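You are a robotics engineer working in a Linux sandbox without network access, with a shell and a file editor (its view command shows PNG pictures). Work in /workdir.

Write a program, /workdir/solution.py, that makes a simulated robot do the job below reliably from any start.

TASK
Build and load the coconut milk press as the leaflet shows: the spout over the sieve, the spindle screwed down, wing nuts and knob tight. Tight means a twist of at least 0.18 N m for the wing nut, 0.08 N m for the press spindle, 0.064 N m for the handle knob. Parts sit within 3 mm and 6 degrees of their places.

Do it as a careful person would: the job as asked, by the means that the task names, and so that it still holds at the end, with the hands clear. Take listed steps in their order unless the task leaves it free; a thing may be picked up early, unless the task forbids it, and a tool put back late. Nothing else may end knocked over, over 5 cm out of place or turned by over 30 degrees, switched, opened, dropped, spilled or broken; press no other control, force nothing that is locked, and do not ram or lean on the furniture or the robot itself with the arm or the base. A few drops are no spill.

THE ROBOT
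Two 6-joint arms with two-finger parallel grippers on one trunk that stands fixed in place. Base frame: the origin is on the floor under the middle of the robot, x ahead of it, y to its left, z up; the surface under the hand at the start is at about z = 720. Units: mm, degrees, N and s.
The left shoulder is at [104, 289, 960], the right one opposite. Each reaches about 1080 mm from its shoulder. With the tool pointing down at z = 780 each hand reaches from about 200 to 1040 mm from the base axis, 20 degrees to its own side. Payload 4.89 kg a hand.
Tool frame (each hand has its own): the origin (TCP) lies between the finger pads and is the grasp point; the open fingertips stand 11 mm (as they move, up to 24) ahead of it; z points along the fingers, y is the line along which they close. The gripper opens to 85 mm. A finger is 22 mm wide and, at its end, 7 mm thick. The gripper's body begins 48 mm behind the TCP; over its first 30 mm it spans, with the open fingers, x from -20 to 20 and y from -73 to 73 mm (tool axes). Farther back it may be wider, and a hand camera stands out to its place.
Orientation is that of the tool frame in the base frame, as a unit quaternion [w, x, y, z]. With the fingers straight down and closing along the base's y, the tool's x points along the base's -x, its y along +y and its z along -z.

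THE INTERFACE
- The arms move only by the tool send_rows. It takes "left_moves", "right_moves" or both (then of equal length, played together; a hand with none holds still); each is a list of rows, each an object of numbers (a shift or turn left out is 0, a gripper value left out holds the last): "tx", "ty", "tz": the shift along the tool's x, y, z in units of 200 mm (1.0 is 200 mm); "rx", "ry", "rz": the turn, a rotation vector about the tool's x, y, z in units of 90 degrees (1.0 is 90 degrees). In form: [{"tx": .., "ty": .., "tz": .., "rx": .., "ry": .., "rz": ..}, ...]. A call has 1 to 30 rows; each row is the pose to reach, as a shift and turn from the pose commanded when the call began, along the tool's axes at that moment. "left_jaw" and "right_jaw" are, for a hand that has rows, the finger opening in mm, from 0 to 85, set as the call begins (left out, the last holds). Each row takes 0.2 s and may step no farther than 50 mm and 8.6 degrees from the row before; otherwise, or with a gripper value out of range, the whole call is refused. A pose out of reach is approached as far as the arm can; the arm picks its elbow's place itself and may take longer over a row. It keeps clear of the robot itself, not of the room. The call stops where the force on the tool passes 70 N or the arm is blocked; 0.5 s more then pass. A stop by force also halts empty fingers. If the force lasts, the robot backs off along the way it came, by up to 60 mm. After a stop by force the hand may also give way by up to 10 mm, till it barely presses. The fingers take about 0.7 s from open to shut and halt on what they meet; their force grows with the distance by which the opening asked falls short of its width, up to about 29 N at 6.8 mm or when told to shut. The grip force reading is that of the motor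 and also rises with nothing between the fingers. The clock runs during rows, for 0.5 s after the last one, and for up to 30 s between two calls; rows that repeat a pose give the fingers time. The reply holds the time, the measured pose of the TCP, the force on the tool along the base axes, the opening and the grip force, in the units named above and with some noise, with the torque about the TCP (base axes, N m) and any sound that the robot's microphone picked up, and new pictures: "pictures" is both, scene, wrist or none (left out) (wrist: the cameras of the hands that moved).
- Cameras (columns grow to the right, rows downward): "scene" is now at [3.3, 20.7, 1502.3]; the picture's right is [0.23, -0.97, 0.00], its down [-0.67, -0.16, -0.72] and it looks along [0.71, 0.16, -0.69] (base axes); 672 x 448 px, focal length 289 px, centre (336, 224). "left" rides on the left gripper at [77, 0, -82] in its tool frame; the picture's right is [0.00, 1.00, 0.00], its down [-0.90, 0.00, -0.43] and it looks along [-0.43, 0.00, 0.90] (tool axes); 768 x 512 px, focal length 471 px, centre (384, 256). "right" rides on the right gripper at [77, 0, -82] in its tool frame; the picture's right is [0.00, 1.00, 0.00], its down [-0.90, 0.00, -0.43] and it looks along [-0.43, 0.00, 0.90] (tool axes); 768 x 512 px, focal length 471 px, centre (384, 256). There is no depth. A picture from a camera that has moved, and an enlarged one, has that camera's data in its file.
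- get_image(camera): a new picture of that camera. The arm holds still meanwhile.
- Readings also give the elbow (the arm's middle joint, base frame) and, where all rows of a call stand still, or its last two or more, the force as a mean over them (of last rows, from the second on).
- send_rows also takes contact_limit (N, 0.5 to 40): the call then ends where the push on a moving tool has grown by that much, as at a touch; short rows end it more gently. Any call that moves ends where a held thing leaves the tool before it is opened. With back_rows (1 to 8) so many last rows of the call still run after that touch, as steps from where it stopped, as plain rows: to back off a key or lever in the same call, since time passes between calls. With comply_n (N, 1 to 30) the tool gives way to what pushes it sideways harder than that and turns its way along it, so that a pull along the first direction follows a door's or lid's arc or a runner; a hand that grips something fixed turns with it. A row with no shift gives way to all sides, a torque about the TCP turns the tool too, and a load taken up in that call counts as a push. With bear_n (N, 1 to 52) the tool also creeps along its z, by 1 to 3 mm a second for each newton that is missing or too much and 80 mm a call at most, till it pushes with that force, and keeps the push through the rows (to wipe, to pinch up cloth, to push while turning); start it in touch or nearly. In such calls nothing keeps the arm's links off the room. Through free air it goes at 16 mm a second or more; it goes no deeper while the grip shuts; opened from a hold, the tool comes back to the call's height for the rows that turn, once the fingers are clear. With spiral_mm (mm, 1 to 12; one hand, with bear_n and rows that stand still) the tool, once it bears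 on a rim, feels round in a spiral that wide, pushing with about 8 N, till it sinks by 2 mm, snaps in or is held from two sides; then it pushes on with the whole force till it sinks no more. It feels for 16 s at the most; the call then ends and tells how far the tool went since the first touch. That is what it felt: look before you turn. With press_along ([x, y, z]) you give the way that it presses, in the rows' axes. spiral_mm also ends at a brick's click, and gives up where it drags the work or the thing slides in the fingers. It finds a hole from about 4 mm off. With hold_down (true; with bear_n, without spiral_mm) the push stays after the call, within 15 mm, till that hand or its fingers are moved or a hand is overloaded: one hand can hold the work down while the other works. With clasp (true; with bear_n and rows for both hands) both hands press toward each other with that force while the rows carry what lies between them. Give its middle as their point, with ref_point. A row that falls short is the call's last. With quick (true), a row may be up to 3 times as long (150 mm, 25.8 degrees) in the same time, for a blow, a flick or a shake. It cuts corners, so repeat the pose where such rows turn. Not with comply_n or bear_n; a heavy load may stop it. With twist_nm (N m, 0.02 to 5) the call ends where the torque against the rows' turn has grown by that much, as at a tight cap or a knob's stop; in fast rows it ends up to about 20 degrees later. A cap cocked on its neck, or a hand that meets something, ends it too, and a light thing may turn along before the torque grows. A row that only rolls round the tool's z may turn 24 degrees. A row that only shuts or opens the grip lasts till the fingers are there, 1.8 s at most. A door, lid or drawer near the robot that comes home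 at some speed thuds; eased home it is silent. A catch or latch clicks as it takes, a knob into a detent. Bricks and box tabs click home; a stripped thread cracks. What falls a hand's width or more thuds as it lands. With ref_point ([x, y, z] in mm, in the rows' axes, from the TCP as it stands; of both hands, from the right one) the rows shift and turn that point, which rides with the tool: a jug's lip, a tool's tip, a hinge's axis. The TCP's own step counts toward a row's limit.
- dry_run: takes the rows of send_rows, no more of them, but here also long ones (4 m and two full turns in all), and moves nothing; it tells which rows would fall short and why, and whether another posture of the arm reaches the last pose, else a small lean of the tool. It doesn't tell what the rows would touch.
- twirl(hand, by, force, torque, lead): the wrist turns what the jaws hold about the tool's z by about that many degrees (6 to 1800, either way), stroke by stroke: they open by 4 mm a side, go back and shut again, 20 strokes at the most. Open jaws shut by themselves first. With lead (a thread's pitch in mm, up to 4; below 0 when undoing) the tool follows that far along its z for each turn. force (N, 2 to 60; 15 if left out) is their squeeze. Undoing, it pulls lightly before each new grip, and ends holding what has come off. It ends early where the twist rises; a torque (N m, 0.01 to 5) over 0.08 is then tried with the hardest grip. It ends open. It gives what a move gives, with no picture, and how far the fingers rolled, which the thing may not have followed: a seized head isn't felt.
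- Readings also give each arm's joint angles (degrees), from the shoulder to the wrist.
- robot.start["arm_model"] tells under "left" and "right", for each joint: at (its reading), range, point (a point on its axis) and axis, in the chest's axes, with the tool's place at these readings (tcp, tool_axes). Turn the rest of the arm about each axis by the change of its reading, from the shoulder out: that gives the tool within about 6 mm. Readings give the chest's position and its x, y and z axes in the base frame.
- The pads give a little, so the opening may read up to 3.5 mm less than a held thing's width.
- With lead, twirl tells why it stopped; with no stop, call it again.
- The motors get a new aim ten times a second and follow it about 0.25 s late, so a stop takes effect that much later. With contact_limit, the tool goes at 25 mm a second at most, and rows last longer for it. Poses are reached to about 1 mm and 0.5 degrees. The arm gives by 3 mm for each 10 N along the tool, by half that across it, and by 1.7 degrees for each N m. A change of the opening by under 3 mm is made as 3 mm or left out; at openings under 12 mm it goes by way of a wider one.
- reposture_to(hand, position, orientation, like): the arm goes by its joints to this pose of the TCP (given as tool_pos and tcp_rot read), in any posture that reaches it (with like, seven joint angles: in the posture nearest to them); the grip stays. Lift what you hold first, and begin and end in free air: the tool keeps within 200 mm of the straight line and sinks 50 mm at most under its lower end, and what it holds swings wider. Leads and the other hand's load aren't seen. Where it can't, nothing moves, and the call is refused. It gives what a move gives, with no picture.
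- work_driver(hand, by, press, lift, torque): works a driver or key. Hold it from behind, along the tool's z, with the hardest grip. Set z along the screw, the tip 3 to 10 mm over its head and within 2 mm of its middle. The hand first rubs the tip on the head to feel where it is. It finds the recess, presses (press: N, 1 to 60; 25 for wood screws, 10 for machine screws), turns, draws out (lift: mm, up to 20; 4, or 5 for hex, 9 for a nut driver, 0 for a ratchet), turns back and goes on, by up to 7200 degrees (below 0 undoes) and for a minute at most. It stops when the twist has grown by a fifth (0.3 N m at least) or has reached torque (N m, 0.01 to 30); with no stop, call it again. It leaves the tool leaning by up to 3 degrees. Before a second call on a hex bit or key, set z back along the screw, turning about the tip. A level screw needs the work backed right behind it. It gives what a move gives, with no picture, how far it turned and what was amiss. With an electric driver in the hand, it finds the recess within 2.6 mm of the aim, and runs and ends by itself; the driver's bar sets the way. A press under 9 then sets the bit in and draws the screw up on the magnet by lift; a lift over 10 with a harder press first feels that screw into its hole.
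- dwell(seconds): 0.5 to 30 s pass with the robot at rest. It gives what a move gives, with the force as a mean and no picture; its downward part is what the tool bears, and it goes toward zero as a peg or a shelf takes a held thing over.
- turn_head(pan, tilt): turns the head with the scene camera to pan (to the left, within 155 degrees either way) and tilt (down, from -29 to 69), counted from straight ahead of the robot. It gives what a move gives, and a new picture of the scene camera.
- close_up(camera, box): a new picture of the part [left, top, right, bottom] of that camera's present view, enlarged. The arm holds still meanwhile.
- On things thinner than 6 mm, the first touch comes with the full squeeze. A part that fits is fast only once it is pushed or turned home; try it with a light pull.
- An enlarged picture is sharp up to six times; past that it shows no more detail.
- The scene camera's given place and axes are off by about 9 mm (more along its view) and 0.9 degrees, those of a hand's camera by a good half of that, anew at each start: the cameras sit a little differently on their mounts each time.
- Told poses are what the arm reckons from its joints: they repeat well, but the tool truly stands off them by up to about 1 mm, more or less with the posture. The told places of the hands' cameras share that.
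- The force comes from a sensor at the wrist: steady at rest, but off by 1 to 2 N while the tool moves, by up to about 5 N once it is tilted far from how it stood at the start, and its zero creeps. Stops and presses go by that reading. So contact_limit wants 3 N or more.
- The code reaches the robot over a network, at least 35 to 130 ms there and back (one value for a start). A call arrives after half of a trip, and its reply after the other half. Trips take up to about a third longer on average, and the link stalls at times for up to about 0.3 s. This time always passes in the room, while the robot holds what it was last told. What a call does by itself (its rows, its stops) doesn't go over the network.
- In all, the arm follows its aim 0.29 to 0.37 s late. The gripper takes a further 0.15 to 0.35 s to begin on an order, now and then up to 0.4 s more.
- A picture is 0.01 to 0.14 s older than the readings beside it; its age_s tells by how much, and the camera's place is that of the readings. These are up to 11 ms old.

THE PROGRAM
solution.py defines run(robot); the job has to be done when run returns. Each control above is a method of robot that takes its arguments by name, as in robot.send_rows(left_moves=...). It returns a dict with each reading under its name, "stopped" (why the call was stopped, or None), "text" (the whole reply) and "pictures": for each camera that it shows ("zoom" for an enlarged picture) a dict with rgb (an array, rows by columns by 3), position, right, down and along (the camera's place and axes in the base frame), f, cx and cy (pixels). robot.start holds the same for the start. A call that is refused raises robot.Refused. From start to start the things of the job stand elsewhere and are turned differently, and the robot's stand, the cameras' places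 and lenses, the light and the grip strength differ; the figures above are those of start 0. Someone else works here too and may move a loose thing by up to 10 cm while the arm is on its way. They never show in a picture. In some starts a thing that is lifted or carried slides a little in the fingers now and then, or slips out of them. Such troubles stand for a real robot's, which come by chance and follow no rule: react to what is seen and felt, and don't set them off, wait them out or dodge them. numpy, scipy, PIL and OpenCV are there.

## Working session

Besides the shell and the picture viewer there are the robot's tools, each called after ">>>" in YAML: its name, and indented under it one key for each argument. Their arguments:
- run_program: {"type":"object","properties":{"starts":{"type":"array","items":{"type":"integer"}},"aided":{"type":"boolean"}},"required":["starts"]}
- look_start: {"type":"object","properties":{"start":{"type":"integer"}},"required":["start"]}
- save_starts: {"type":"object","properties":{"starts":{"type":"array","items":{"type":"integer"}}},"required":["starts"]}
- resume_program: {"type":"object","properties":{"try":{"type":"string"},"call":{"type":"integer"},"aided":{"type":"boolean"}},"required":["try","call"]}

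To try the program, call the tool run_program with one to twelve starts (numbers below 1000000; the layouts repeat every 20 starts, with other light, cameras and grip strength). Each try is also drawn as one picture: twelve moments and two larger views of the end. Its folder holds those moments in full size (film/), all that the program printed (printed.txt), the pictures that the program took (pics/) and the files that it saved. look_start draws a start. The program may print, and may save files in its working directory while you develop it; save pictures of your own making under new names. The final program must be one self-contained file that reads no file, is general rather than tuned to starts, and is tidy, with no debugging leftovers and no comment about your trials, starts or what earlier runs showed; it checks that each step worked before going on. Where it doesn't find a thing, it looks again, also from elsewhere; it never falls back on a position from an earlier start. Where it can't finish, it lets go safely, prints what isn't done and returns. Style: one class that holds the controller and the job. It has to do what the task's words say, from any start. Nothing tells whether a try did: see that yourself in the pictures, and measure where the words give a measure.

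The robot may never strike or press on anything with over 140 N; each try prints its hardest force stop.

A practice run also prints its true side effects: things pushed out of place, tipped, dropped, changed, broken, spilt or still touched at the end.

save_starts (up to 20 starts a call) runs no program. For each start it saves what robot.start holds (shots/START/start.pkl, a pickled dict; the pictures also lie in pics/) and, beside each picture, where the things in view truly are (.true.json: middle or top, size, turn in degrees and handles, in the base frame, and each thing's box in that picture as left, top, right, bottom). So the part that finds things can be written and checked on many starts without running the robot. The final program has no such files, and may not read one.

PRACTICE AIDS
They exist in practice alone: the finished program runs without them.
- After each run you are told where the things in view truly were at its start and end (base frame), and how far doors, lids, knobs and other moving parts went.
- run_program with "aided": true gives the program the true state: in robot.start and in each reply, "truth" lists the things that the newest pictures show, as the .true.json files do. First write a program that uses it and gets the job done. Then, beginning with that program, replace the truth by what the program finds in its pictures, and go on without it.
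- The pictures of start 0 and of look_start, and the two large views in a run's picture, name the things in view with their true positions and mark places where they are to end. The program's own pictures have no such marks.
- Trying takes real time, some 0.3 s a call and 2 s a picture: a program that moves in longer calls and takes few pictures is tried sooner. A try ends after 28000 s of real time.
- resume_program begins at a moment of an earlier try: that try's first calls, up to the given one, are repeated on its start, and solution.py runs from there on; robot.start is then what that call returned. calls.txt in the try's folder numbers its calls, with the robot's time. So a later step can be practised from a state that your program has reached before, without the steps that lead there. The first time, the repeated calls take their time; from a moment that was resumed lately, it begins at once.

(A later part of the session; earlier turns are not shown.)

>>> run_program:
  starts: [88,132,129,138,124,141,143,146,150,155,157,159]
  aided: true

```text
start 88: the program ran to its end; ended at 1261 s after 661 calls; force stops 0; side effects: none; picture: runs/042_start88/film.png
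truly, at the start (base frame, mm): press stand middle [832.0, -57.0, 817.0], turned -81.0 degrees; catch beaker middle [707.0, 220.0, 742.0], turned -107.0 degrees; milk sieve middle [794.0, 194.0, 734.0], turned -107.0 degrees; drip pan middle [896.0, 315.0, 737.0], turned -107.0 degrees; strainer dish middle [884.0, 182.0, 733.0], turned -107.0 degrees; press cylinder middle [761.0, 376.0, 757.0], turned -107.0 degrees; coconut bundle middle [773.0, 283.0, 742.0], turned -107.0 degrees; wooden plunger middle [693.0, -277.0, 744.0], turned -88.0 degrees; cross beam middle [890.0, -346.0, 732.0], turned -88.0 degrees; turning handle middle [767.0, -438.0, 729.0], turned 148.0 degrees; wing nut middle [663.0, -396.0, 734.0], turned 3.0 degrees; wing nut middle [741.0, -346.0, 734.0], turned -173.0 degrees; press spindle middle [777.0, -265.0, 765.0], turned -88.0 degrees; handle knob middle [693.0, -342.0, 733.0], turned 178.0 degrees; teal press tray middle [823.0, 274.0, 726.0], turned -107.0 degrees; teal spindle tray middle [785.0, -349.0, 733.0], turned -88.0 degrees
truly, at the end (base frame, mm): press stand middle [832.0, -57.0, 817.0], turned -80.0 degrees; catch beaker middle [778.0, -67.0, 752.0], turned -112.0 degrees; milk sieve middle [778.0, -67.0, 766.0], turned -111.0 degrees; drip pan middle [855.0, -53.0, 791.0], turned -81.0 degrees; strainer dish middle [872.0, -50.0, 791.0], turned -23.0 degrees; press cylinder middle [872.0, -50.0, 820.0], turned 23.0 degrees; wooden plunger middle [872.0, -50.0, 843.0], turned -79.0 degrees; cross beam middle [872.0, -50.0, 893.0], turned -81.0 degrees; turning handle middle [872.0, -49.0, 928.0], turned -140.0 degrees; wing nut middle [857.0, 36.0, 911.0], turned 1.0 degrees; press spindle middle [872.0, -50.0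, 904.0], turned -80.0 degrees; handle knob middle [872.0, -50.0, 943.0], turned -173.0 degrees; ladle middle [517.0, 875.0, 802.0], turned -11.0 degrees
coconut bundle: it does not sit right
The press is built and loaded.

start 132: the program ran to its end; ended at 1434 s after 766 calls; force stops 0; side effects: none; picture: runs/042_start132/film.png
truly, at the start (base frame, mm): press stand middle [860.0, 3.0, 817.0], turned -97.0 degrees; catch beaker middle [698.0, 200.0, 742.0], turned -88.0 degrees; milk sieve middle [788.0, 204.0, 734.0], turned -88.0 degrees; drip pan middle [845.0, 351.0, 737.0], turned -88.0 degrees; strainer dish middle [877.0, 223.0, 733.0], turned -88.0 degrees; press cylinder middle [698.0, 365.0, 757.0], turned -88.0 degrees; coconut bundle middle [740.0, 282.0, 742.0], turned -88.0 degrees; wooden plunger middle [715.0, -211.0, 744.0], turned -95.0 degrees; cross beam middle [903.0, -301.0, 732.0], turned -95.0 degrees; turning handle middle [823.0, -352.0, 729.0], turned 60.0 degrees; wing nut middle [667.0, -294.0, 734.0], turned -143.0 degrees; wing nut middle [711.0, -411.0, 734.0], turned 17.0 degrees; press spindle middle [800.0, -208.0, 765.0], turned -95.0 degrees; handle knob middle [789.0, -253.0, 733.0], turned 160.0 degrees; teal spindle tray middle [799.0, -293.0, 733.0], turned -95.0 degrees
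truly, at the end (base frame, mm): press stand middle [860.0, 3.0, 817.0], turned -97.0 degrees; catch beaker middle [806.0, 9.0, 752.0], turned -95.0 degrees; milk sieve middle [806.0, 8.0, 766.0], turned -109.0 degrees; drip pan middle [883.0, 1.0, 791.0], turned -96.0 degrees; strainer dish middle [900.0, -1.0, 791.0], turned -24.0 degrees; press cylinder middle [900.0, -2.0, 820.0], turned 29.0 degrees; wooden plunger middle [900.0, -3.0, 843.0], turned 123.0 degrees; cross beam middle [901.0, -2.0, 893.0], turned 83.0 degrees; turning handle middle [901.0, -2.0, 928.0], turned 24.0 degrees; wing nut middle [911.0, 85.0, 911.0], turned 41.0 degrees; press spindle middle [901.0, -2.0, 904.0], turned 144.0 degrees; handle knob middle [901.0, -2.0, 943.0], turned -12.0 degrees
first wing nut: it slipped out of the fingers
press spindle: it has shifted in the fingers
The press is built and loaded.

start 129: the program ran to its end; ended at 1358 s after 726 calls; force stops 0; side effects: none; picture: runs/042_start129/film.png
truly, at the start (base frame, mm): press stand middle [832.0, 3.0, 817.0], turned -88.0 degrees; catch beaker middle [716.0, 241.0, 742.0], turned -99.0 degrees; milk sieve middle [805.0, 226.0, 734.0], turned -99.0 degrees; drip pan middle [896.0, 358.0, 737.0], turned 178.0 degrees; strainer dish middle [896.0, 226.0, 733.0], turned -99.0 degrees; press cylinder middle [750.0, 402.0, 757.0], turned -99.0 degrees; coconut bundle middle [774.0, 312.0, 742.0], turned -99.0 degrees; wooden plunger middle [716.0, -210.0, 744.0], turned -88.0 degrees; cross beam middle [914.0, -278.0, 732.0], turned -88.0 degrees; turning handle middle [825.0, -377.0, 729.0], turned -179.0 degrees; wing nut middle [823.0, -290.0, 734.0], turned 10.0 degrees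; wing nut middle [683.0, -298.0, 734.0], turned -51.0 degrees; press spindle middle [801.0, -197.0, 765.0], turned -88.0 degrees; handle knob middle [673.0, -461.0, 729.0], turned -47.0 degrees; teal spindle tray middle [809.0, -282.0, 733.0], turned -88.0 degrees; teal press tray middle [824.0, 309.0, 726.0], turned -99.0 degrees
truly, at the end (base frame, mm): press stand middle [831.0, 3.0, 817.0], turned -88.0 degrees; catch beaker middle [776.0, 1.0, 752.0], turned -127.0 degrees; milk sieve middle [776.0, 0.0, 766.0], turned -112.0 degrees; drip pan middle [855.0, 4.0, 791.0], turned -88.0 degrees; strainer dish middle [872.0, 5.0, 791.0], turned -142.0 degrees; press cylinder middle [872.0, 5.0, 820.0], turned -7.0 degrees; wooden plunger middle [872.0, 5.0, 843.0], turned 170.0 degrees; cross beam middle [871.0, 5.0, 893.0], turned -87.0 degrees; turning handle middle [871.0, 5.0, 928.0], turned 33.0 degrees; wing nut middle [868.0, 93.0, 911.0], turned -156.0 degrees; press spindle middle [871.0, 5.0, 904.0], turned 153.0 degrees; handle knob middle [871.0, 5.0, 943.0], turned -87.0 degrees
catch beaker: it is not where it was seen
coconut bundle: it does not sit right
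The press is built and loaded.

start 138: the program ran to its end; ended at 1162 s after 628 calls; force stops 0; side effects: none; picture: runs/042_start138/film.png
truly, at the start (base frame, mm): press stand middle [920.0, 84.0, 817.0], turned 91.0 degrees; catch beaker middle [726.0, 337.0, 742.0], turned -97.0 degrees; milk sieve middle [815.0, 326.0, 734.0], turned -97.0 degrees; drip pan middle [894.0, 463.0, 737.0], turned -97.0 degrees; strainer dish middle [906.0, 331.0, 733.0], turned -97.0 degrees; press cylinder middle [751.0, 500.0, 757.0], turned -97.0 degrees; coconut bundle middle [779.0, 411.0, 742.0], turned -97.0 degrees; wooden plunger middle [758.0, -121.0, 744.0], turned -90.0 degrees; cross beam middle [949.0, -167.0, 732.0], turned -92.0 degrees; turning handle middle [845.0, -354.0, 725.0], turned -175.0 degrees; wing nut middle [801.0, -271.0, 734.0], turned -6.0 degrees; wing nut middle [744.0, -307.0, 734.0], turned 147.0 degrees; press spindle middle [843.0, -111.0, 765.0], turned -90.0 degrees; handle knob middle [816.0, -219.0, 733.0], turned -15.0 degrees; teal press tray middle [830.0, 410.0, 726.0], turned -97.0 degrees; teal spindle tray middle [848.0, -196.0, 733.0], turned -90.0 degrees
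truly, at the end (base frame, mm): press stand middle [920.0, 84.0, 817.0], turned 92.0 degrees; milk sieve middle [976.0, 87.0, 766.0], turned 55.0 degrees; drip pan middle [897.0, 83.0, 791.0], turned 92.0 degrees; strainer dish middle [880.0, 83.0, 791.0], turned -5.0 degrees; press cylinder middle [880.0, 83.0, 820.0], turned -140.0 degrees; wooden plunger middle [881.0, 83.0, 843.0], turned 137.0 degrees; cross beam middle [880.0, 82.0, 893.0], turned -88.0 degrees; turning handle middle [880.0, 82.0, 928.0], turned -148.0 degrees; wing nut middle [878.0, 171.0, 911.0], turned 10.0 degrees; wing nut middle [882.0, -5.0, 911.0], turned 67.0 degrees; press spindle middle [880.0, 82.0, 904.0], turned -148.0 degrees; handle knob middle [880.0, 82.0, 943.0], turned -116.0 degrees
The press is built and loaded.

start 124: the program ran to its end; ended at 1075 s after 625 calls; force stops 0; side effects: none; picture: runs/042_start124/film.png
truly, at the start (base frame, mm): press stand middle [759.0, -62.0, 817.0], turned 11.0 degrees; catch beaker middle [685.0, 216.0, 742.0], turned -106.0 degrees; milk sieve middle [772.0, 191.0, 734.0], turned -106.0 degrees; drip pan middle [872.0, 313.0, 737.0], turned -106.0 degrees; strainer dish middle [862.0, 181.0, 733.0], turned -106.0 degrees; press cylinder middle [737.0, 373.0, 757.0], turned -106.0 degrees; coconut bundle middle [750.0, 280.0, 742.0], turned -106.0 degrees; wooden plunger middle [708.0, -271.0, 744.0], turned -90.0 degrees; cross beam middle [903.0, -346.0, 732.0], turned -90.0 degrees; turning handle middle [758.0, -511.0, 725.0], turned -179.0 degrees; wing nut middle [719.0, -384.0, 734.0], turned 158.0 degrees; wing nut middle [780.0, -309.0, 734.0], turned 179.0 degrees; press spindle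 middle [793.0, -261.0, 765.0], turned -90.0 degrees; handle knob middle [780.0, -441.0, 733.0], turned -153.0 degrees; teal spindle tray middle [798.0, -346.0, 733.0], turned -90.0 degrees
truly, at the end (base frame, mm): press stand middle [759.0, -61.0, 817.0], turned 11.0 degrees; catch beaker middle [770.0, -116.0, 752.0], turned -19.0 degrees; milk sieve middle [770.0, -115.0, 766.0], turned -5.0 degrees; drip pan middle [755.0, -39.0, 791.0], turned 12.0 degrees; strainer dish middle [751.0, -21.0, 791.0], turned -121.0 degrees; press cylinder middle [752.0, -21.0, 820.0], turned -122.0 degrees; coconut bundle middle [751.0, -21.0, 805.0], turned -124.0 degrees; wooden plunger middle [752.0, -20.0, 843.0], turned -64.0 degrees; cross beam middle [751.0, -22.0, 893.0], turned 11.0 degrees; turning handle middle [751.0, -21.0, 928.0], turned 176.0 degrees; wing nut middle [665.0, -39.0, 911.0], turned 158.0 degrees; wing nut middle [838.0, -5.0, 911.0], turned 180.0 degrees; press spindle middle [751.0, -22.0, 904.0], turned -64.0 degrees; handle knob middle [751.0, -22.0, 943.0], turned -153.0 degrees; ladle middle [517.0, 875.0, 802.0], turned -11.0 degrees
press cylinder: it slipped out of the fingers
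The press is built and loaded.

start 141: the program ran to its end; ended at 1291 s after 688 calls; force stops 0; side effects: none; picture: runs/042_start141/film.png
truly, at the start (base frame, mm): press stand middle [757.0, 40.0, 817.0], turned 164.0 degrees; catch beaker middle [695.0, 280.0, 742.0], turned -99.0 degrees; milk sieve middle [784.0, 266.0, 734.0], turned -99.0 degrees; drip pan middle [917.0, 381.0, 738.0], turned 85.0 degrees; strainer dish middle [875.0, 268.0, 733.0], turned -99.0 degrees; press cylinder middle [726.0, 442.0, 757.0], turned -99.0 degrees; coconut bundle middle [751.0, 352.0, 742.0], turned -99.0 degrees; wooden plunger middle [708.0, -171.0, 744.0], turned -90.0 degrees; cross beam middle [903.0, -246.0, 732.0], turned -90.0 degrees; turning handle middle [794.0, -317.0, 729.0], turned -151.0 degrees; wing nut middle [731.0, -233.0, 734.0], turned 10.0 degrees; wing nut middle [690.0, -410.0, 730.0], turned 54.0 degrees; press spindle middle [793.0, -161.0, 765.0], turned -90.0 degrees; handle knob middle [853.0, -195.0, 733.0], turned -31.0 degrees; teal spindle tray middle [798.0, -246.0, 733.0], turned -90.0 degrees
truly, at the end (base frame, mm): press stand middle [757.0, 40.0, 817.0], turned 164.0 degrees; catch beaker middle [773.0, 94.0, 752.0], turned -40.0 degrees; milk sieve middle [773.0, 94.0, 766.0], turned -40.0 degrees; drip pan middle [750.0, 18.0, 791.0], turned 164.0 degrees; strainer dish middle [745.0, 1.0, 791.0], turned -145.0 degrees; press cylinder middle [746.0, 1.0, 820.0], turned -130.0 degrees; coconut bundle middle [746.0, 2.0, 805.0], turned -116.0 degrees; wooden plunger middle [746.0, 1.0, 843.0], turned -75.0 degrees; cross beam middle [745.0, 3.0, 893.0], turned 164.0 degrees; turning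 handle middle [745.0, 3.0, 928.0], turned -135.0 degrees; wing nut middle [831.0, -22.0, 911.0], turned -11.0 degrees; press spindle middle [745.0, 3.0, 904.0], turned -75.0 degrees; handle knob middle [745.0, 3.0, 943.0], turned -3.0 degrees
first wing nut: it is not where it was seen
second wing nut: it is not where it was seen
second wing nut: it is not to be seen
second wing nut: it is not where it was seen
second wing nut: it is not to be seen
second wing nut: it is not where it was seen
The press is built and loaded.

start 143: the program ran to its end; ended at 1087 s after 595 calls; force stops 0; side effects: none; picture: runs/042_start143/film.png
truly, at the start (base frame, mm): press stand middle [730.0, 40.0, 817.0], turned 177.0 degrees; catch beaker middle [685.0, 305.0, 742.0], turned -100.0 degrees; milk sieve middle [774.0, 289.0, 734.0], turned -100.0 degrees; drip pan middle [887.0, 425.0, 737.0], turned -51.0 degrees; strainer dish middle [865.0, 288.0, 733.0], turned -100.0 degrees; press cylinder middle [721.0, 466.0, 757.0], turned -100.0 degrees; coconut bundle middle [743.0, 376.0, 742.0], turned -100.0 degrees; wooden plunger middle [658.0, -171.0, 744.0], turned -90.0 degrees; cross beam middle [853.0, -246.0, 732.0], turned -90.0 degrees; turning handle middle [788.0, -291.0, 729.0], turned -90.0 degrees; wing nut middle [670.0, -298.0, 734.0], turned -58.0 degrees; wing nut middle [635.0, -359.0, 734.0], turned 101.0 degrees; press spindle middle [743.0, -161.0, 765.0], turned -90.0 degrees; handle knob middle [710.0, -402.0, 729.0], turned -161.0 degrees; teal spindle tray middle [748.0, -246.0, 733.0], turned -90.0 degrees; teal press tray middle [794.0, 372.0, 726.0], turned -100.0 degrees
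truly, at the end (base frame, mm): press stand middle [730.0, 40.0, 817.0], turned 177.0 degrees; catch beaker middle [733.0, 96.0, 752.0], turned -179.0 degrees; milk sieve middle [733.0, 96.0, 766.0], turned -179.0 degrees; drip pan middle [730.0, 17.0, 791.0], turned 177.0 degrees; strainer dish middle [728.0, 0.0, 791.0], turned -133.0 degrees; press cylinder middle [729.0, -1.0, 820.0], turned -134.0 degrees; coconut bundle middle [729.0, -1.0, 805.0], turned -135.0 degrees; wooden plunger middle [729.0, 0.0, 843.0], turned -79.0 degrees; cross beam middle [727.0, 0.0, 893.0], turned 177.0 degrees; turning handle middle [727.0, 1.0, 928.0], turned 42.0 degrees; wing nut middle [640.0, 6.0, 911.0], turned 1.0 degrees; press spindle middle [727.0, 0.0, 904.0], turned -78.0 degrees; handle knob middle [727.0, 0.0, 943.0], turned -45.0 degrees
second wing nut: it is not where it was seen
The press is built and loaded.

start 146: the program ran to its end; ended at 1048 s after 579 calls; force stops 0; side effects: none; picture: runs/042_start146/film.png
truly, at the start (base frame, mm): press stand middle [748.0, -22.0, 817.0], turned -176.0 degrees; catch beaker middle [618.0, 232.0, 742.0], turned -101.0 degrees; milk sieve middle [706.0, 215.0, 734.0], turned -101.0 degrees; drip pan middle [796.0, 344.0, 737.0], turned -101.0 degrees; strainer dish middle [797.0, 212.0, 733.0], turned -101.0 degrees; press cylinder middle [657.0, 393.0, 757.0], turned -101.0 degrees; coconut bundle middle [677.0, 302.0, 742.0], turned -101.0 degrees; wooden plunger middle [614.0, -218.0, 744.0], turned -89.0 degrees; cross beam middle [810.0, -291.0, 732.0], turned -89.0 degrees; turning handle middle [724.0, -390.0, 729.0], turned 168.0 degrees; wing nut middle [576.0, -450.0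, 730.0], turned 35.0 degrees; wing nut middle [669.0, -293.0, 734.0], turned -89.0 degrees; press spindle middle [699.0, -207.0, 765.0], turned -89.0 degrees; handle knob middle [628.0, -384.0, 733.0], turned -93.0 degrees; teal spindle tray middle [705.0, -292.0, 733.0], turned -89.0 degrees; teal press tray middle [727.0, 297.0, 726.0], turned -101.0 degrees
truly, at the end (base frame, mm): press stand middle [748.0, -22.0, 817.0], turned -176.0 degrees; catch beaker middle [744.0, 34.0, 752.0], turned -172.0 degrees; milk sieve middle [743.0, 34.0, 766.0], turned -172.0 degrees; drip pan middle [749.0, -45.0, 791.0], turned -176.0 degrees; strainer dish middle [750.0, -62.0, 791.0], turned -127.0 degrees; press cylinder middle [751.0, -62.0, 820.0], turned -142.0 degrees; coconut bundle middle [751.0, -63.0, 805.0], turned -126.0 degrees; wooden plunger middle [751.0, -61.0, 843.0], turned -70.0 degrees; cross beam middle [751.0, -62.0, 893.0], turned 4.0 degrees; turning handle middle [751.0, -62.0, 928.0], turned 169.0 degrees; wing nut middle [663.0, -68.0, 911.0], turned -5.0 degrees; wing nut middle [838.0, -55.0, 911.0], turned -2.0 degrees; press spindle middle [751.0, -62.0, 904.0], turned -71.0 degrees; handle knob middle [751.0, -62.0, 943.0], turned -58.0 degrees
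The press is built and loaded.

start 150: the program ran to its end; ended at 1057 s after 587 calls; force stops 0; side effects: none; picture: runs/042_start150/film.png
truly, at the start (base frame, mm): press stand middle [776.0, 42.0, 817.0], turned -6.0 degrees; catch beaker middle [698.0, 323.0, 742.0], turned -102.0 degrees; milk sieve middle [786.0, 304.0, 734.0], turned -102.0 degrees; drip pan middle [877.0, 433.0, 737.0], turned -102.0 degrees; strainer dish middle [877.0, 300.0, 733.0], turned -102.0 degrees; press cylinder middle [739.0, 483.0, 757.0], turned -102.0 degrees; coconut bundle middle [758.0, 392.0, 742.0], turned -102.0 degrees; wooden plunger middle [727.0, -159.0, 744.0], turned -91.0 degrees; cross beam middle [920.0, -238.0, 732.0], turned -91.0 degrees; turning handle middle [731.0, -305.0, 729.0], turned 87.0 degrees; wing nut middle [806.0, -205.0, 734.0], turned 108.0 degrees; wing nut middle [785.0, -279.0, 734.0], turned -56.0 degrees; press spindle middle [812.0, -151.0, 765.0], turned -91.0 degrees; handle knob middle [823.0, -393.0, 729.0], turned 3.0 degrees; teal press tray middle [808.0, 387.0, 726.0], turned -102.0 degrees
truly, at the end (base frame, mm): press stand middle [776.0, 43.0, 817.0], turned -6.0 degrees; catch beaker middle [770.0, -13.0, 752.0], turned 176.0 degrees; milk sieve middle [770.0, -13.0, 766.0], turned 175.0 degrees; drip pan middle [778.0, 65.0, 791.0], turned -7.0 degrees; strainer dish middle [779.0, 82.0, 791.0], turned -138.0 degrees; press cylinder middle [780.0, 82.0, 820.0], turned -139.0 degrees; wooden plunger middle [780.0, 82.0, 843.0], turned -83.0 degrees; cross beam middle [780.0, 83.0, 893.0], turned 173.0 degrees; turning handle middle [779.0, 83.0, 928.0], turned 40.0 degrees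; wing nut middle [868.0, 72.0, 911.0], turned 42.0 degrees; wing nut middle [693.0, 92.0, 911.0], turned -1.0 degrees; press spindle middle [780.0, 83.0, 904.0], turned -80.0 degrees; handle knob middle [780.0, 83.0, 943.0], turned 117.0 degrees
milk sieve: it is not where it was seen
The press is built and loaded.

start 155: the program ran to its end; ended at 1008 s after 560 calls; force stops 0; side effects: none; picture: runs/042_start155/film.png
truly, at the start (base frame, mm): press stand middle [687.0, -20.0, 817.0], turned -91.0 degrees; catch beaker middle [530.0, 234.0, 742.0], turned -98.0 degrees; milk sieve middle [619.0, 222.0, 734.0], turned -98.0 degrees; drip pan middle [697.0, 363.0, 737.0], turned -9.0 degrees; strainer dish middle [711.0, 224.0, 733.0], turned -98.0 degrees; press cylinder middle [560.0, 397.0, 757.0], turned -98.0 degrees; coconut bundle middle [586.0, 307.0, 742.0], turned -98.0 degrees; wooden plunger middle [558.0, -224.0, 744.0], turned -91.0 degrees; cross beam middle [752.0, -302.0, 732.0], turned -91.0 degrees; turning handle middle [689.0, -270.0, 729.0], turned 85.0 degrees; wing nut middle [630.0, -293.0, 734.0], turned -163.0 degrees; wing nut middle [515.0, -342.0, 735.0], turned 166.0 degrees; press spindle middle [643.0, -215.0, 765.0], turned -91.0 degrees; handle knob middle [613.0, -398.0, 733.0], turned 117.0 degrees; teal spindle tray middle [647.0, -300.0, 733.0], turned -91.0 degrees; teal press tray middle [636.0, 306.0, 726.0], turned -98.0 degrees
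truly, at the end (base frame, mm): press stand middle [687.0, -20.0, 817.0], turned -91.0 degrees; catch beaker middle [631.0, -19.0, 752.0], turned -114.0 degrees; milk sieve middle [631.0, -19.0, 766.0], turned -114.0 degrees; drip pan middle [710.0, -20.0, 791.0], turned -91.0 degrees; strainer dish middle [727.0, -21.0, 791.0], turned -130.0 degrees; press cylinder middle [727.0, -21.0, 820.0], turned -144.0 degrees; coconut bundle middle [727.0, -21.0, 805.0], turned -130.0 degrees; wooden plunger middle [728.0, -21.0, 843.0], turned -77.0 degrees; cross beam middle [727.0, -21.0, 893.0], turned 89.0 degrees; turning handle middle [727.0, -21.0, 928.0], turned 43.0 degrees; press spindle middle [727.0, -21.0, 904.0], turned -77.0 degrees; handle knob middle [727.0, -21.0, 943.0], turned -170.0 degrees; teal press tray middle [636.0, 306.0, 726.0], turned -98.0 degrees
The press is built and loaded.

start 157: the program ran to its end; ended at 532 s after 207 calls; force stops 0; side effects: none; picture: runs/042_start157/film.png
truly, at the start (base frame, mm): press stand middle [852.0, -4.0, 817.0], turned 81.0 degrees; catch beaker middle [689.0, 220.0, 742.0], turned -96.0 degrees; milk sieve middle [778.0, 211.0, 734.0], turned -96.0 degrees; drip pan middle [855.0, 349.0, 737.0], turned -96.0 degrees; strainer dish middle [870.0, 217.0, 733.0], turned -96.0 degrees; press cylinder middle [712.0, 383.0, 757.0], turned -96.0 degrees; coconut bundle middle [741.0, 295.0, 742.0], turned -96.0 degrees; wooden plunger middle [721.0, -236.0, 744.0], turned -89.0 degrees; cross beam middle [918.0, -308.0, 732.0], turned -89.0 degrees; turning handle middle [834.0, -308.0, 729.0], turned 92.0 degrees; wing nut middle [712.0, -423.0, 734.0], turned -99.0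 degrees; wing nut middle [782.0, -297.0, 734.0], turned -98.0 degrees; press spindle middle [806.0, -225.0, 765.0], turned -89.0 degrees; handle knob middle [863.0, -419.0, 733.0], turned -148.0 degrees; teal press tray middle [792.0, 295.0, 726.0], turned -96.0 degrees; teal spindle tray middle [813.0, -309.0, 733.0], turned -89.0 degrees
truly, at the end (base frame, mm): press stand middle [852.0, -4.0, 817.0], turned 81.0 degrees; milk sieve middle [908.0, -13.0, 766.0], turned 105.0 degrees; drip pan middle [828.0, -1.0, 791.0], turned 81.0 degrees; strainer dish middle [807.0, -1.0, 796.0], turned -123.0 degrees; press cylinder middle [712.0, 383.0, 757.0], turned -96.0 degrees; coconut bundle middle [742.0, 295.0, 742.0], turned -96.0 degrees; wooden plunger middle [721.0, -236.0, 744.0], turned -89.0 degrees; cross beam middle [918.0, -308.0, 732.0], turned -89.0 degrees; turning handle middle [834.0, -308.0, 729.0], turned 92.0 degrees; wing nut middle [712.0, -423.0, 734.0], turned -99.0 degrees; wing nut middle [782.0, -297.0, 734.0], turned -98.0 degrees; press spindle middle [806.0, -225.0, 765.0], turned -89.0 degrees; handle knob middle [863.0, -419.0, 733.0], turned -148.0 degrees
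strainer dish: it slipped out of the fingers
strainer dish: no hand can get at it
strainer dish: no hand can get at it
strainer dish: it is not to be seen
strainer dish: no hand can get at it
strainer dish: no hand can get at it
strainer dish: no hand can get at it
strainer dish: it is not to be seen
Not done: strainer dish, press cylinder, coconut bundle, plunger, cross beam, first wing nut, second wing nut, press spindle, turning handle, handle knob

start 159: the program ran to its end; ended at 1072 s after 604 calls; force stops 0; side effects: none; picture: runs/042_start159/film.png
truly, at the start (base frame, mm): press stand middle [706.0, -8.0, 817.0], turned 1.0 degrees; catch beaker middle [623.0, 183.0, 742.0], turned -84.0 degrees; milk sieve middle [712.0, 193.0, 734.0], turned -84.0 degrees; drip pan middle [760.0, 343.0, 737.0], turned -84.0 degrees; strainer dish middle [800.0, 217.0, 733.0], turned -84.0 degrees; press cylinder middle [612.0, 348.0, 757.0], turned -84.0 degrees; coconut bundle middle [659.0, 267.0, 742.0], turned -84.0 degrees; wooden plunger middle [607.0, -210.0, 744.0], turned -92.0 degrees; cross beam middle [799.0, -293.0, 732.0], turned -92.0 degrees; turning handle middle [733.0, -363.0, 729.0], turned 72.0 degrees; wing nut middle [648.0, -288.0, 734.0], turned 131.0 degrees; wing nut middle [640.0, -458.0, 730.0], turned 8.0 degrees; press spindle middle [693.0, -203.0, 765.0], turned -92.0 degrees; handle knob middle [638.0, -405.0, 733.0], turned -21.0 degrees; teal spindle tray middle [694.0, -288.0, 733.0], turned -92.0 degrees; teal press tray middle [708.0, 278.0, 726.0], turned -84.0 degrees
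truly, at the end (base frame, mm): press stand middle [707.0, -7.0, 817.0], turned 1.0 degrees; catch beaker middle [708.0, -63.0, 752.0], turned -162.0 degrees; milk sieve middle [708.0, -63.0, 766.0], turned -142.0 degrees; drip pan middle [706.0, 14.0, 791.0], turned 0.0 degrees; strainer dish middle [706.0, 31.0, 791.0], turned -112.0 degrees; press cylinder middle [706.0, 31.0, 820.0], turned -98.0 degrees; coconut bundle middle [707.0, 33.0, 805.0], turned -97.0 degrees; wooden plunger middle [706.0, 32.0, 843.0], turned -76.0 degrees; cross beam middle [706.0, 32.0, 893.0], turned -179.0 degrees; turning handle middle [706.0, 33.0, 928.0], turned -134.0 degrees; press spindle middle [706.0, 32.0, 904.0], turned -74.0 degrees; handle knob middle [706.0, 32.0, 943.0], turned 104.0 degrees
catch beaker: it is not where it was seen
coconut bundle: it does not sit right
turning handle: it slipped out of the fingers
The press is built and loaded.
```

```bash
cd /workdir; for d in runs/042_start*; do echo $d; grep -h "tight " $d/log.txt | cut -c1-150; done
```

```text
runs/042_start124
 311  520.8   tight (np.float64(135.80235455448454), np.False_) felt [0.02 0.04] [-0.05 0.06 0.17 0.19 0.19 0.22 -0.00]
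 327  538.9   tight (np.float64(130.69490903554677), np.True_) felt [0.03 0.04] [0.22 0.35 0.03]
 436  725.1   tight (np.float64(-23.436766527810818), np.False_) felt [0.04 0.07] [0.10 0.16 0.17 0.21 0.27 0.30 0.01]
 452  743.9   tight (np.float64(151.81842108483403), np.True_) felt [0.04 0.04] [0.25 0.35 -0.00]
 521  881.9   tight (np.float64(165.31541001954966), np.True_) felt [0.04 0.03] [0.13 0.19 0.17 0.17 0.19 0.25 0.02]
 619 1064.0   tight (np.float64(170.33202408769162), np.True_) felt [0.03 0.02] [0.13 0.14 0.13 0.22 0.02]
runs/042_start129
 312  546.9   tight (np.float64(1.0510193478883707), np.False_) felt [0.01 0.02] [0.03 -0.03 0.02 0.11 0.18 0.21 0.03]
 329  567.4   tight (np.float64(-3.3951278076756353), np.True_) felt [0.02 0.01] [0.19 0.34 0.01]
 457  782.2   tight (np.float64(-32.93999436583877), np.True_) felt [-0.01 -0.01] [0.12 0.17 0.17 0.22 0.23 0.27 -0.01]
 581 1056.2   tight (np.float64(61.73734257106027), np.True_) felt [-0.04 0.02] [0.12 0.14 0.16 0.16 0.15 0.33 -0.02]
 720 1349.2   tight (np.float64(76.72318033564511), np.True_) felt [-0.06 0.00] [0.11 0.11 0.16 -0.00]
runs/042_start132
 316  558.6   tight (np.float64(42.771196979882205), np.False_) felt [0.03 0.02] [0.18 0.15 0.15 0.12 0.12 0.08 0.02]
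 333  581.4   tight (np.float64(14.79206019397796), np.True_) felt [0.02 0.01] [0.14 0.27 0.30 0.40 0.00]
 438  772.0   tight (np.float64(-23.904639958534887), np.False_) felt [0.01 0.01] [0.14 0.12 0.12 0.05 0.05 0.04 0.03]
 456  795.8   tight (np.float64(133.92369415249453), np.True_) felt [0.04 0.02] [0.12 0.20 0.24 0.34 0.01]
 606 1112.0   tight (np.float64(43.24484763702999), np.True_) felt [0.18 0.02] [0.31 0.29 0.28 0.31 0.34 0.43 0.16]
 760 1424.7   tight (np.float64(55.7104084387542), np.True_) felt [0.21 0.06] [0.18 0.20 0.26 0.21 0.28 0.51 0.15]
runs/042_start138
 279  499.9   tight (np.float64(44.63187049058382), np.False_) felt [0.05 0.06] [0.13 0.15 0.20 0.21 0.24 0.29 0.03]
 295  518.7   tight (np.float64(39.491379707837154), np.True_) felt [0.05 0.03] [0.22 0.41 0.05]
 400  692.7   tight (np.float64(-18.51229330323369), np.True_) felt [-0.02 -0.00] [0.09 0.13 0.18 0.22 0.24 0.22 -0.01]
 478  853.6   tight (np.float64(131.48060965387214), np.True_) felt [-0.02 -0.03] [0.10 0.10 0.10 0.12 0.12 0.21 -0.02]
 622 1153.1   tight (np.float64(33.834207826604626), np.True_) felt [-0.05 0.00] [0.09 0.09 0.11 0.10 0.10 0.19 -0.03]
runs/042_start141
 295  512.8   tight (np.float64(-31.901868838629497), np.False_) felt [0.01 0.03] [0.01 -0.00 0.11 0.18 0.21 0.26 0.04]
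 311  532.9   tight (np.float64(142.2596019216904), np.True_) felt [0.03 0.02] [0.22 0.33 0.03]
 499  936.1   tight (np.float64(-13.313805668252371), np.False_) felt [0.01 0.01] [0.03 0.04 -0.01 -0.02 0.04 0.17 0.01]
 517  958.9   tight (np.float64(156.104915112173), np.True_) felt [0.01 0.02] [0.14 0.25 0.28 0.34 0.00]
 588 1105.7   tight (np.float64(167.04036747625966), np.True_) felt [0.03 0.01] [0.12 0.15 0.17 0.14 0.17 0.38 0.01]
 682 1280.2   tight (np.float64(174.54667773507543), np.True_) felt [0.01 0.02] [0.13 0.13 0.33 0.02]
runs/042_start143
 283  503.1   tight (np.float64(-13.534490079809927), np.False_) felt [0.01 -0.01] [0.02 0.01 -0.05 0.07 0.13 0.15 -0.01]
 301  527.3   tight (np.float64(153.94669742907183), np.True_) felt [0.01 0.00] [0.20 0.21 0.30 0.30 0.34 -0.00]
 409  723.9   tight (np.float64(-22.40274500752551), np.False_) felt [0.02 0.02] [0.13 0.13 0.14 0.19 0.22 0.26 0.02]
 424  743.5   tight (np.float64(152.5148609727756), np.True_) felt [0.03 0.01] [0.22 0.33 0.02]
 494  887.9   tight (np.float64(167.43781669270456), np.True_) felt [0.03 0.05] [0.14 0.17 0.16 0.19 0.17 0.26 0.05]
 589 1076.3   tight (np.float64(172.45525505552956), np.True_) felt [0.04 0.05] [0.15 0.14 0.16 0.29 0.04]
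runs/042_start146
 286  504.3   tight (np.float64(-27.751651897609378), np.True_) felt [-0.01 0.00] [0.01 0.09 0.18 0.18 0.24 0.28 -0.01]
 410  717.4   tight (np.float64(-32.02869214761512), np.True_) felt [-0.01 0.00] [0.13 0.16 0.18 0.21 0.25 0.25 0.00]
 479  857.6   tight (np.float64(162.49546677482343), np.True_) felt [-0.01 -0.00] [0.11 0.13 0.13 0.14 0.15 0.33 -0.01]
 573 1037.0   tight (np.float64(167.48760114706664), np.True_) felt [-0.01 0.01] [0.11 0.11 0.12 0.21 -0.01]
runs/042_start150
 296  512.1   tight (np.float64(-20.62642404683328), np.False_) felt [0.01 0.01] [-0.00 0.09 0.11 0.12 0.19 0.23 -0.00]
 313  534.2   tight (np.float64(151.63384335692697), np.True_) felt [0.00 0.00] [0.17 0.26 0.33 0.02]
 418  721.5   tight (np.float64(14.489811984085748), np.True_) felt [-0.01 0.00] [0.19 0.16 0.19 0.23 0.26 0.30 -0.01]
 486  863.1   tight (np.float64(173.7560509432726), np.True_) felt [-0.00 0.01] [0.15 0.17 0.15 0.16 0.42 0.01]
 581 1047.0   tight (np.float64(137.11251726487365), np.True_) felt [-0.00 -0.00] [0.11 0.11 0.20 -0.00]
runs/042_start155
 289  502.9   tight (np.float64(-18.761581183745193), np.True_) felt [-0.00 0.00] [0.04 -0.01 -0.05 0.07 0.17 0.28 0.00]
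 393  682.7   tight (np.float64(-37.203805004911715), np.True_) felt [-0.00 0.00] [0.11 0.13 0.18 0.20 0.24 0.29 0.00]
 464  825.3   tight (np.float64(168.49500948660136), np.True_) felt [-0.01 -0.01] [0.12 0.13 0.13 0.14 0.29 -0.01]
 554  997.5   tight (np.float64(168.49685061609065), np.True_) felt [-0.01 -0.01] [0.11 0.12 0.10 0.11 0.61 -0.01]
runs/042_start157
runs/042_start159
 307  530.9   tight (np.float64(-20.5141765143716), np.True_) felt [-0.01 -0.01] [0.09 0.14 0.17 0.20 0.27 0.26 0.01]
 416  714.9   tight (np.float64(-31.55979920833076), np.False_) felt [-0.01 0.00] [0.03 0.09 0.14 0.18 0.20 0.23 -0.00]
 433  735.1   tight (np.float64(140.92400820967816), np.True_) felt [0.01 0.01] [0.16 0.28 0.39 0.02]
 500  872.2   tight (np.float64(172.7015481839656), np.True_) felt [0.03 0.01] [0.13 0.15 0.14 0.14 0.23 -0.01]
 598 1061.8   tight (np.float64(172.69861165415), np.True_) felt [0.00 -0.01] [0.11 0.12 0.13 0.14 0.50 -0.01]
runs/042_start88
 299  543.6   tight (np.float64(-28.458854184855426), np.True_) felt [-0.01 -0.00] [0.15 0.14 0.22 0.21 0.20 0.33 0.01]
 404  736.4   tight (np.float64(-38.46218015593442), np.False_) felt [0.01 0.01] [0.11 0.15 0.15 0.17 0.21 0.22 -0.01]
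 419  756.2   tight (np.float64(137.07935706038248), np.True_) felt [0.01 0.02] [0.19 0.33 0.01]
 488  906.6   tight (np.float64(160.7921725486226), np.True_) felt [0.01 0.01] [0.14 0.15 0.16 0.17 0.16 0.27 0.01]
 655 1251.8   tight (np.float64(68.41311020770787), np.True_) felt [0.02 0.00] [0.09 0.11 0.14 0.11 0.11 0.19 0.03]
```

```bash
cd /workdir; grep -n "DO strainer" runs/042_start157/log.txt | head -3; awk '/DO strainer/{f=1} f' runs/042_start157/log.txt | cut -c1-210 | head -120
```

```text
170:  93  170.9 DO strainer dish
192: 103  191.8 DO strainer dish
234: 119  230.2 DO strainer dish
  93  170.9 DO strainer dish
  93  170.9  FETCH strainer dish
  93  170.9   FIND
  93  170.9    SURVEY left
  94  175.1     > l 14 {'left_jaw': 85.0} [749.2 294.5 1030.5] j7=-0 w=85.3 F[-0.3 0.6 -0.4] T[-0.09 -0.03 0.00] 
  95  175.1     > get_image left
  95  175.1    loose bundle (742.0 295.0 724.0 y-0.0 t0.0) cylinder (712.5 383.3 724.0 y-0.0 t0.0) dish (869.9 217.1 724.0 y-0.0 t0.0) tray (791.8 294.0 720.0 y84.3 t0.0)
  95  175.1   found strainer dish rest 0 (869.9 217.1 724.0 y-0.0 t0.0) margin 0.24 TRUE (870.0 217.0 724.0 y-96.0 t0.0) tilt 0
  95  175.1   PICK_UP strainer dish
  96  178.4    > l 8 {'left_jaw': 85.0} [868.9 218.1 789.6] j7=5 w=85.3 F[0.2 0.2 0.3] T[-0.03 0.05 -0.01] 
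  97  178.4    > close_up left
  97  178.4    measure strainer dish  exp (869.9 217.1 724.0 y-0.0 t0.0) got (869.9 216.9 724.0 y-0.0 t0.0) sup 0.80 TRUE (870.0 217.0 724.0 y-96.0 t0.0) tilt 0
  98  179.8    > l 2  [870.1 217.7 761.7] j7=5 w=85.3 F[-0.6 0.2 0.4] T[-0.02 -0.08 -0.01] 
  99  181.8    > l 6 {'contact_limit': 4} [869.7 216.7 748.6] j7=5 w=85.3 F[-0.1 1.1 0.0] T[-0.14 0.02 0.00] 
 100  183.8    > l 1 {'left_jaw': 74.0} [869.7 216.8 748.9] j7=5 w=80.5 F[-0.4 1.0 0.4] T[-0.15 -0.03 0.00] 
 101  185.7    > l 6 {'contact_limit': 9} [869.8 217.0 777.3] j7=5 w=80.5 F[0.2 0.6 -0.7] T[-0.08 0.05 -0.02] 
 101  185.7  PUT_IN left strainer dish
 102  189.3   > l 15  [811.0 0.9 853.8] j7=-19 w=70.5 F[-0.3 0.5 0.8] T[-0.06 -0.02 0.00] STOP row 15 (left hand): the held thing left the tool; the commanded 
 102  189.3   !! put_in it slipped out of the fingers
 102  189.3  !! do it slipped out of the fingers
 102  189.3 CLEAR_HANDS
 103  191.8  > l 9 {'contact_limit': 9} [810.8 0.8 893.5] j7=-19 w=74.0 F[0.1 1.3 -0.1] T[-0.18 0.02 -0.02] 
 103  191.8 DO strainer dish
 103  191.8  FETCH strainer dish
 103  191.8   FIND
 103  191.8    SURVEY left
 104  194.6     > l 10 {'left_jaw': 85.0} [749.0 294.7 1030.8] j7=-0 w=84.8 F[-0.6 0.3 -1.0] T[-0.06 -0.08 -0.01] 
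 105  194.6     > get_image left
 105  194.6    loose cylinder (712.4 383.2 724.0 y-0.0 t0.0) bundle (742.0 295.0 724.0 y-0.0 t0.0) tray (791.7 293.9 720.0 y84.4 t0.0)
 105  194.6    SURVEY left
 106  199.7     > l 18 {'left_jaw': 85.0} [824.8 321.1 1030.6] j7=-142 w=84.8 F[-0.7 0.5 0.6] T[-0.07 -0.08 -0.01] 
 107  199.7     > get_image left
 107  199.7    loose bundle (741.8 294.4 724.0 y-0.0 t0.0) cylinder (712.5 382.8 724.0 y-0.0 t0.0) tray (792.6 295.3 720.0 y84.6 t0.0)
 107  199.7    SURVEY left
 108  205.8     > l 23 {'left_jaw': 85.0} [764.3 -17.3 1029.6] j7=62 w=84.8 F[-0.5 0.8 -0.4] T[-0.11 -0.05 -0.02] 
 109  205.8     > get_image left
 109  205.8    loose bundle (741.8 294.4 724.0 y-0.0 t0.0) cylinder (712.5 382.8 724.0 y-0.0 t0.0) tray (792.6 295.3 720.0 y84.6 t0.0)
 109  205.8    SURVEY left
 110  211.8     > l 23 {'left_jaw': 85.0} [817.7 44.9 1030.4] j7=-123 w=84.8 F[-0.1 0.5 0.3] T[-0.07 0.01 -0.03] 
 111  211.8     > get_image left
 111  211.8    loose bundle (576.4 51.8 720.0 y-0.0 t0.0) cylinder (712.5 382.8 724.0 y-0.0 t0.0) tray (792.6 295.3 720.0 y84.6 t0.0)
 111  211.8    SURVEY left
 112  216.3     > l 15 {'left_jaw': 85.0} [574.7 21.2 1031.9] j7=0 w=84.8 F[0.5 0.3 0.1] T[-0.03 0.08 -0.01] 
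 113  216.3     > get_image left
 113  216.3    loose bundle (723.5 275.2 724.0 y-0.0 t0.0) cylinder (712.5 382.8 724.0 y-0.0 t0.0) tray (792.6 295.3 720.0 y84.6 t0.0)
 113  216.3    SURVEY left
 114  220.1     > l 12 {'left_jaw': 85.0} [751.5 482.5 1031.1] j7=-0 w=84.8 F[-0.3 -0.1 0.6] T[0.02 -0.05 0.00] 
 115  220.1     > get_image left
 115  220.1    loose bundle (742.1 295.2 724.0 y-0.0 t0.0) cylinder (712.4 383.5 724.0 y-0.0 t0.0) tray (792.6 295.3 720.0 y84.6 t0.0)
 115  220.1    SURVEY left
 116  225.0     > l 17 {'left_jaw': 85.0} [712.7 -221.2 999.4] j7=0 w=84.8 F[-0.1 2.3 -0.7] T[-0.30 -0.03 -0.09] 
 117  225.0     > get_image left
 117  225.0    loose bundle (742.1 295.2 724.0 y-0.0 t0.0) cylinder (712.4 383.5 724.0 y-0.0 t0.0) tray (792.6 295.3 720.0 y84.6 t0.0)
 117  225.0    SURVEY left
 118  230.2     > l 18 {'left_jaw': 85.0} [800.4 252.1 1030.2] j7=103 w=84.8 F[0.7 0.0 0.5] T[0.01 0.11 0.00] 
 119  230.2     > get_image left
 119  230.2    loose bundle (741.6 294.9 724.0 y-0.0 t0.0) cylinder (712.1 382.7 724.0 y-0.0 t0.0) tray (790.2 294.5 720.0 y84.3 t0.0)
 119  230.2   found strainer dish rest 15 (800.3 -9.6 775.3 y-142.0 t15.5) margin 0.12 TRUE (807.0 -1.0 780.0 y-123.0 t0.0) tilt 7
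 119  230.2   SHIFT strainer dish
 119  230.2    PICK_UP strainer dish
 119  230.2    PICK_UP strainer dish
 119  230.2   !! fetch no hand can get at it
 119  230.2  !! do no hand can get at it
 119  230.2 CLEAR_HANDS
 119  230.2 DO strainer dish
 119  230.2  FETCH strainer dish
 119  230.2   FIND
 119  230.2    SURVEY left
 120  248.3     > l 14 {'left_jaw': 85.0} [747.5 295.0 1030.8] j7=-0 w=84.8 F[0.1 0.2 -0.3] T[-0.03 0.03 -0.01] 
 121  248.3     > get_image left
 121  248.3    loose bundle (741.9 294.7 724.0 y-0.0 t0.0) cylinder (712.4 383.0 724.0 y-0.0 t0.0) tray (791.7 293.7 720.0 y84.3 t0.0)
 121  248.3    SURVEY left
 122  253.5     > l 18 {'left_jaw': 85.0} [823.3 321.3 1030.2] j7=-142 w=84.8 F[0.1 -0.5 -0.1] T[0.07 0.02 -0.01] 
 123  253.5     > get_image left
 123  253.5    loose bundle (742.0 294.6 724.0 y-0.0 t0.0) cylinder (712.6 383.0 724.0 y-0.0 t0.0) tray (792.7 295.4 720.0 y84.6 t0.0)
 123  253.5    SURVEY left
 124  259.6     > l 23 {'left_jaw': 85.0} [764.6 -17.2 1031.0] j7=62 w=84.8 F[-0.2 0.7 0.5] T[-0.09 -0.01 -0.02] 
 125  259.6     > get_image left
 125  259.6    loose bundle (742.3 295.4 724.0 y-0.0 t0.0) cylinder (712.6 383.0 724.0 y-0.0 t0.0) tray (792.7 295.4 720.0 y84.6 t0.0)
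 125  259.6    SURVEY left
 126  265.6     > l 23 {'left_jaw': 85.0} [816.3 45.2 1031.4] j7=-122 w=84.8 F[0.0 1.2 -0.3] T[-0.17 0.01 -0.03] 
 127  265.6     > get_image left
 127  265.6    loose bundle (802.0 -5.7 778.0 y-0.0 t0.0) cylinder (712.6 383.0 724.0 y-0.0 t0.0) tray (792.7 295.4 720.0 y84.6 t0.0)
 127  265.6    SURVEY left
 128  269.9     > l 15 {'left_jaw': 85.0} [575.6 21.2 1030.6] j7=0 w=84.8 F[0.0 1.1 0.5] T[-0.16 0.01 0.00] 
 129  269.9     > get_image left
 129  269.9    loose bundle (723.6 275.0 724.0 y-0.0 t0.0) cylinder (712.6 383.0 724.0 y-0.0 t0.0) tray (792.7 295.4 720.0 y84.6 t0.0)
 129  269.9    SURVEY left
 130  273.9     > l 12 {'left_jaw': 85.0} [749.3 482.9 1031.6] j7=-0 w=84.8 F[0.5 0.1 -0.3] T[0.00 0.09 0.00] 
 131  273.9     > get_image left
 131  273.9    loose bundle (741.9 294.9 724.0 y-0.0 t0.0) cylinder (712.1 383.4 724.0 y-0.0 t0.0) tray (792.7 295.4 720.0 y84.6 t0.0)
 131  273.9    SURVEY left
 132  278.6     > l 17 {'left_jaw': 85.0} [710.4 -221.0 1004.5] j7=0 w=84.8 F[-0.3 1.9 -0.7] T[-0.26 -0.03 -0.07] 
 133  278.6     > get_image left
 133  278.6    loose bundle (741.9 294.9 724.0 y-0.0 t0.0) cylinder (712.1 383.4 724.0 y-0.0 t0.0) tray (792.7 295.4 720.0 y84.6 t0.0)
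 133  278.6    SURVEY left
 134  283.8     > l 18 {'left_jaw': 85.0} [797.3 252.4 1033.1] j7=104 w=84.8 F[-0.2 -0.4 0.3] T[0.06 -0.02 -0.01] 
 135  283.8     > get_image left
 135  283.8    loose bundle (741.9 295.0 724.0 y-0.0 t0.0) cylinder (712.2 383.0 724.0 y-0.0 t0.0) tray (790.5 294.7 720.0 y84.3 t0.0)
 135  283.8   found strainer dish rest 15 (813.4 2.9 776.9 y164.0 t5.2) margin 0.03 TRUE (807.0 -1.0 780.0 y-123.0 t0.0) tilt 7
 135  283.8   SHIFT strainer dish
 135  283.8    PICK_UP strainer dish
 135  283.8    PICK_UP strainer dish
 135  283.8   !! fetch no hand can get at it
 135  283.8  !! do no hand can get at it
 135  283.8 CLEAR_HANDS
 135  283.8 DO strainer dish
 135  283.8  FETCH strainer dish
 135  283.8   FIND
 135  283.8    SURVEY left
 136  302.3     > l 14 {'left_jaw': 85.0} [747.5 295.6 1030.1] j7=-0 w=84.8 F[0.0 0.1 0.5] T[0.00 0.01 -0.01] 
 137  302.3     > get_image left
 137  302.3    loose bundle (741.9 294.9 724.0 y-0.0 t0.0) cylinder (712.4 383.3 724.0 y-0.0 t0.0) tray (791.7 293.9 720.0 y84.3 t0.0)
 137  302.3    SURVEY left
 138  307.5     > l 18 {'left_jaw': 85.0} [823.0 321.8 1031.1] j7=-142 w=84.8 F[-0.1 0.6 0.4] T[-0.11 0.01 -0.01] 
 139  307.5     > get_image left
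 139  307.5    loose bundle (741.8 294.5 724.0 y-0.0 t0.0) cylinder (712.4 382.9 724.0 y-0.0 t0.0) tray (792.7 295.2 720.0 y84.5 t0.0)
 139  307.5    SURVEY left
 140  313.7     > l 23 {'left_jaw': 85.0} [766.1 -18.0 1029.1] j7=63 w=84.8 F[0.1 0.5 0.0] T[-0.07 0.03 -0.01] 
 141  313.7     > get_image left
```

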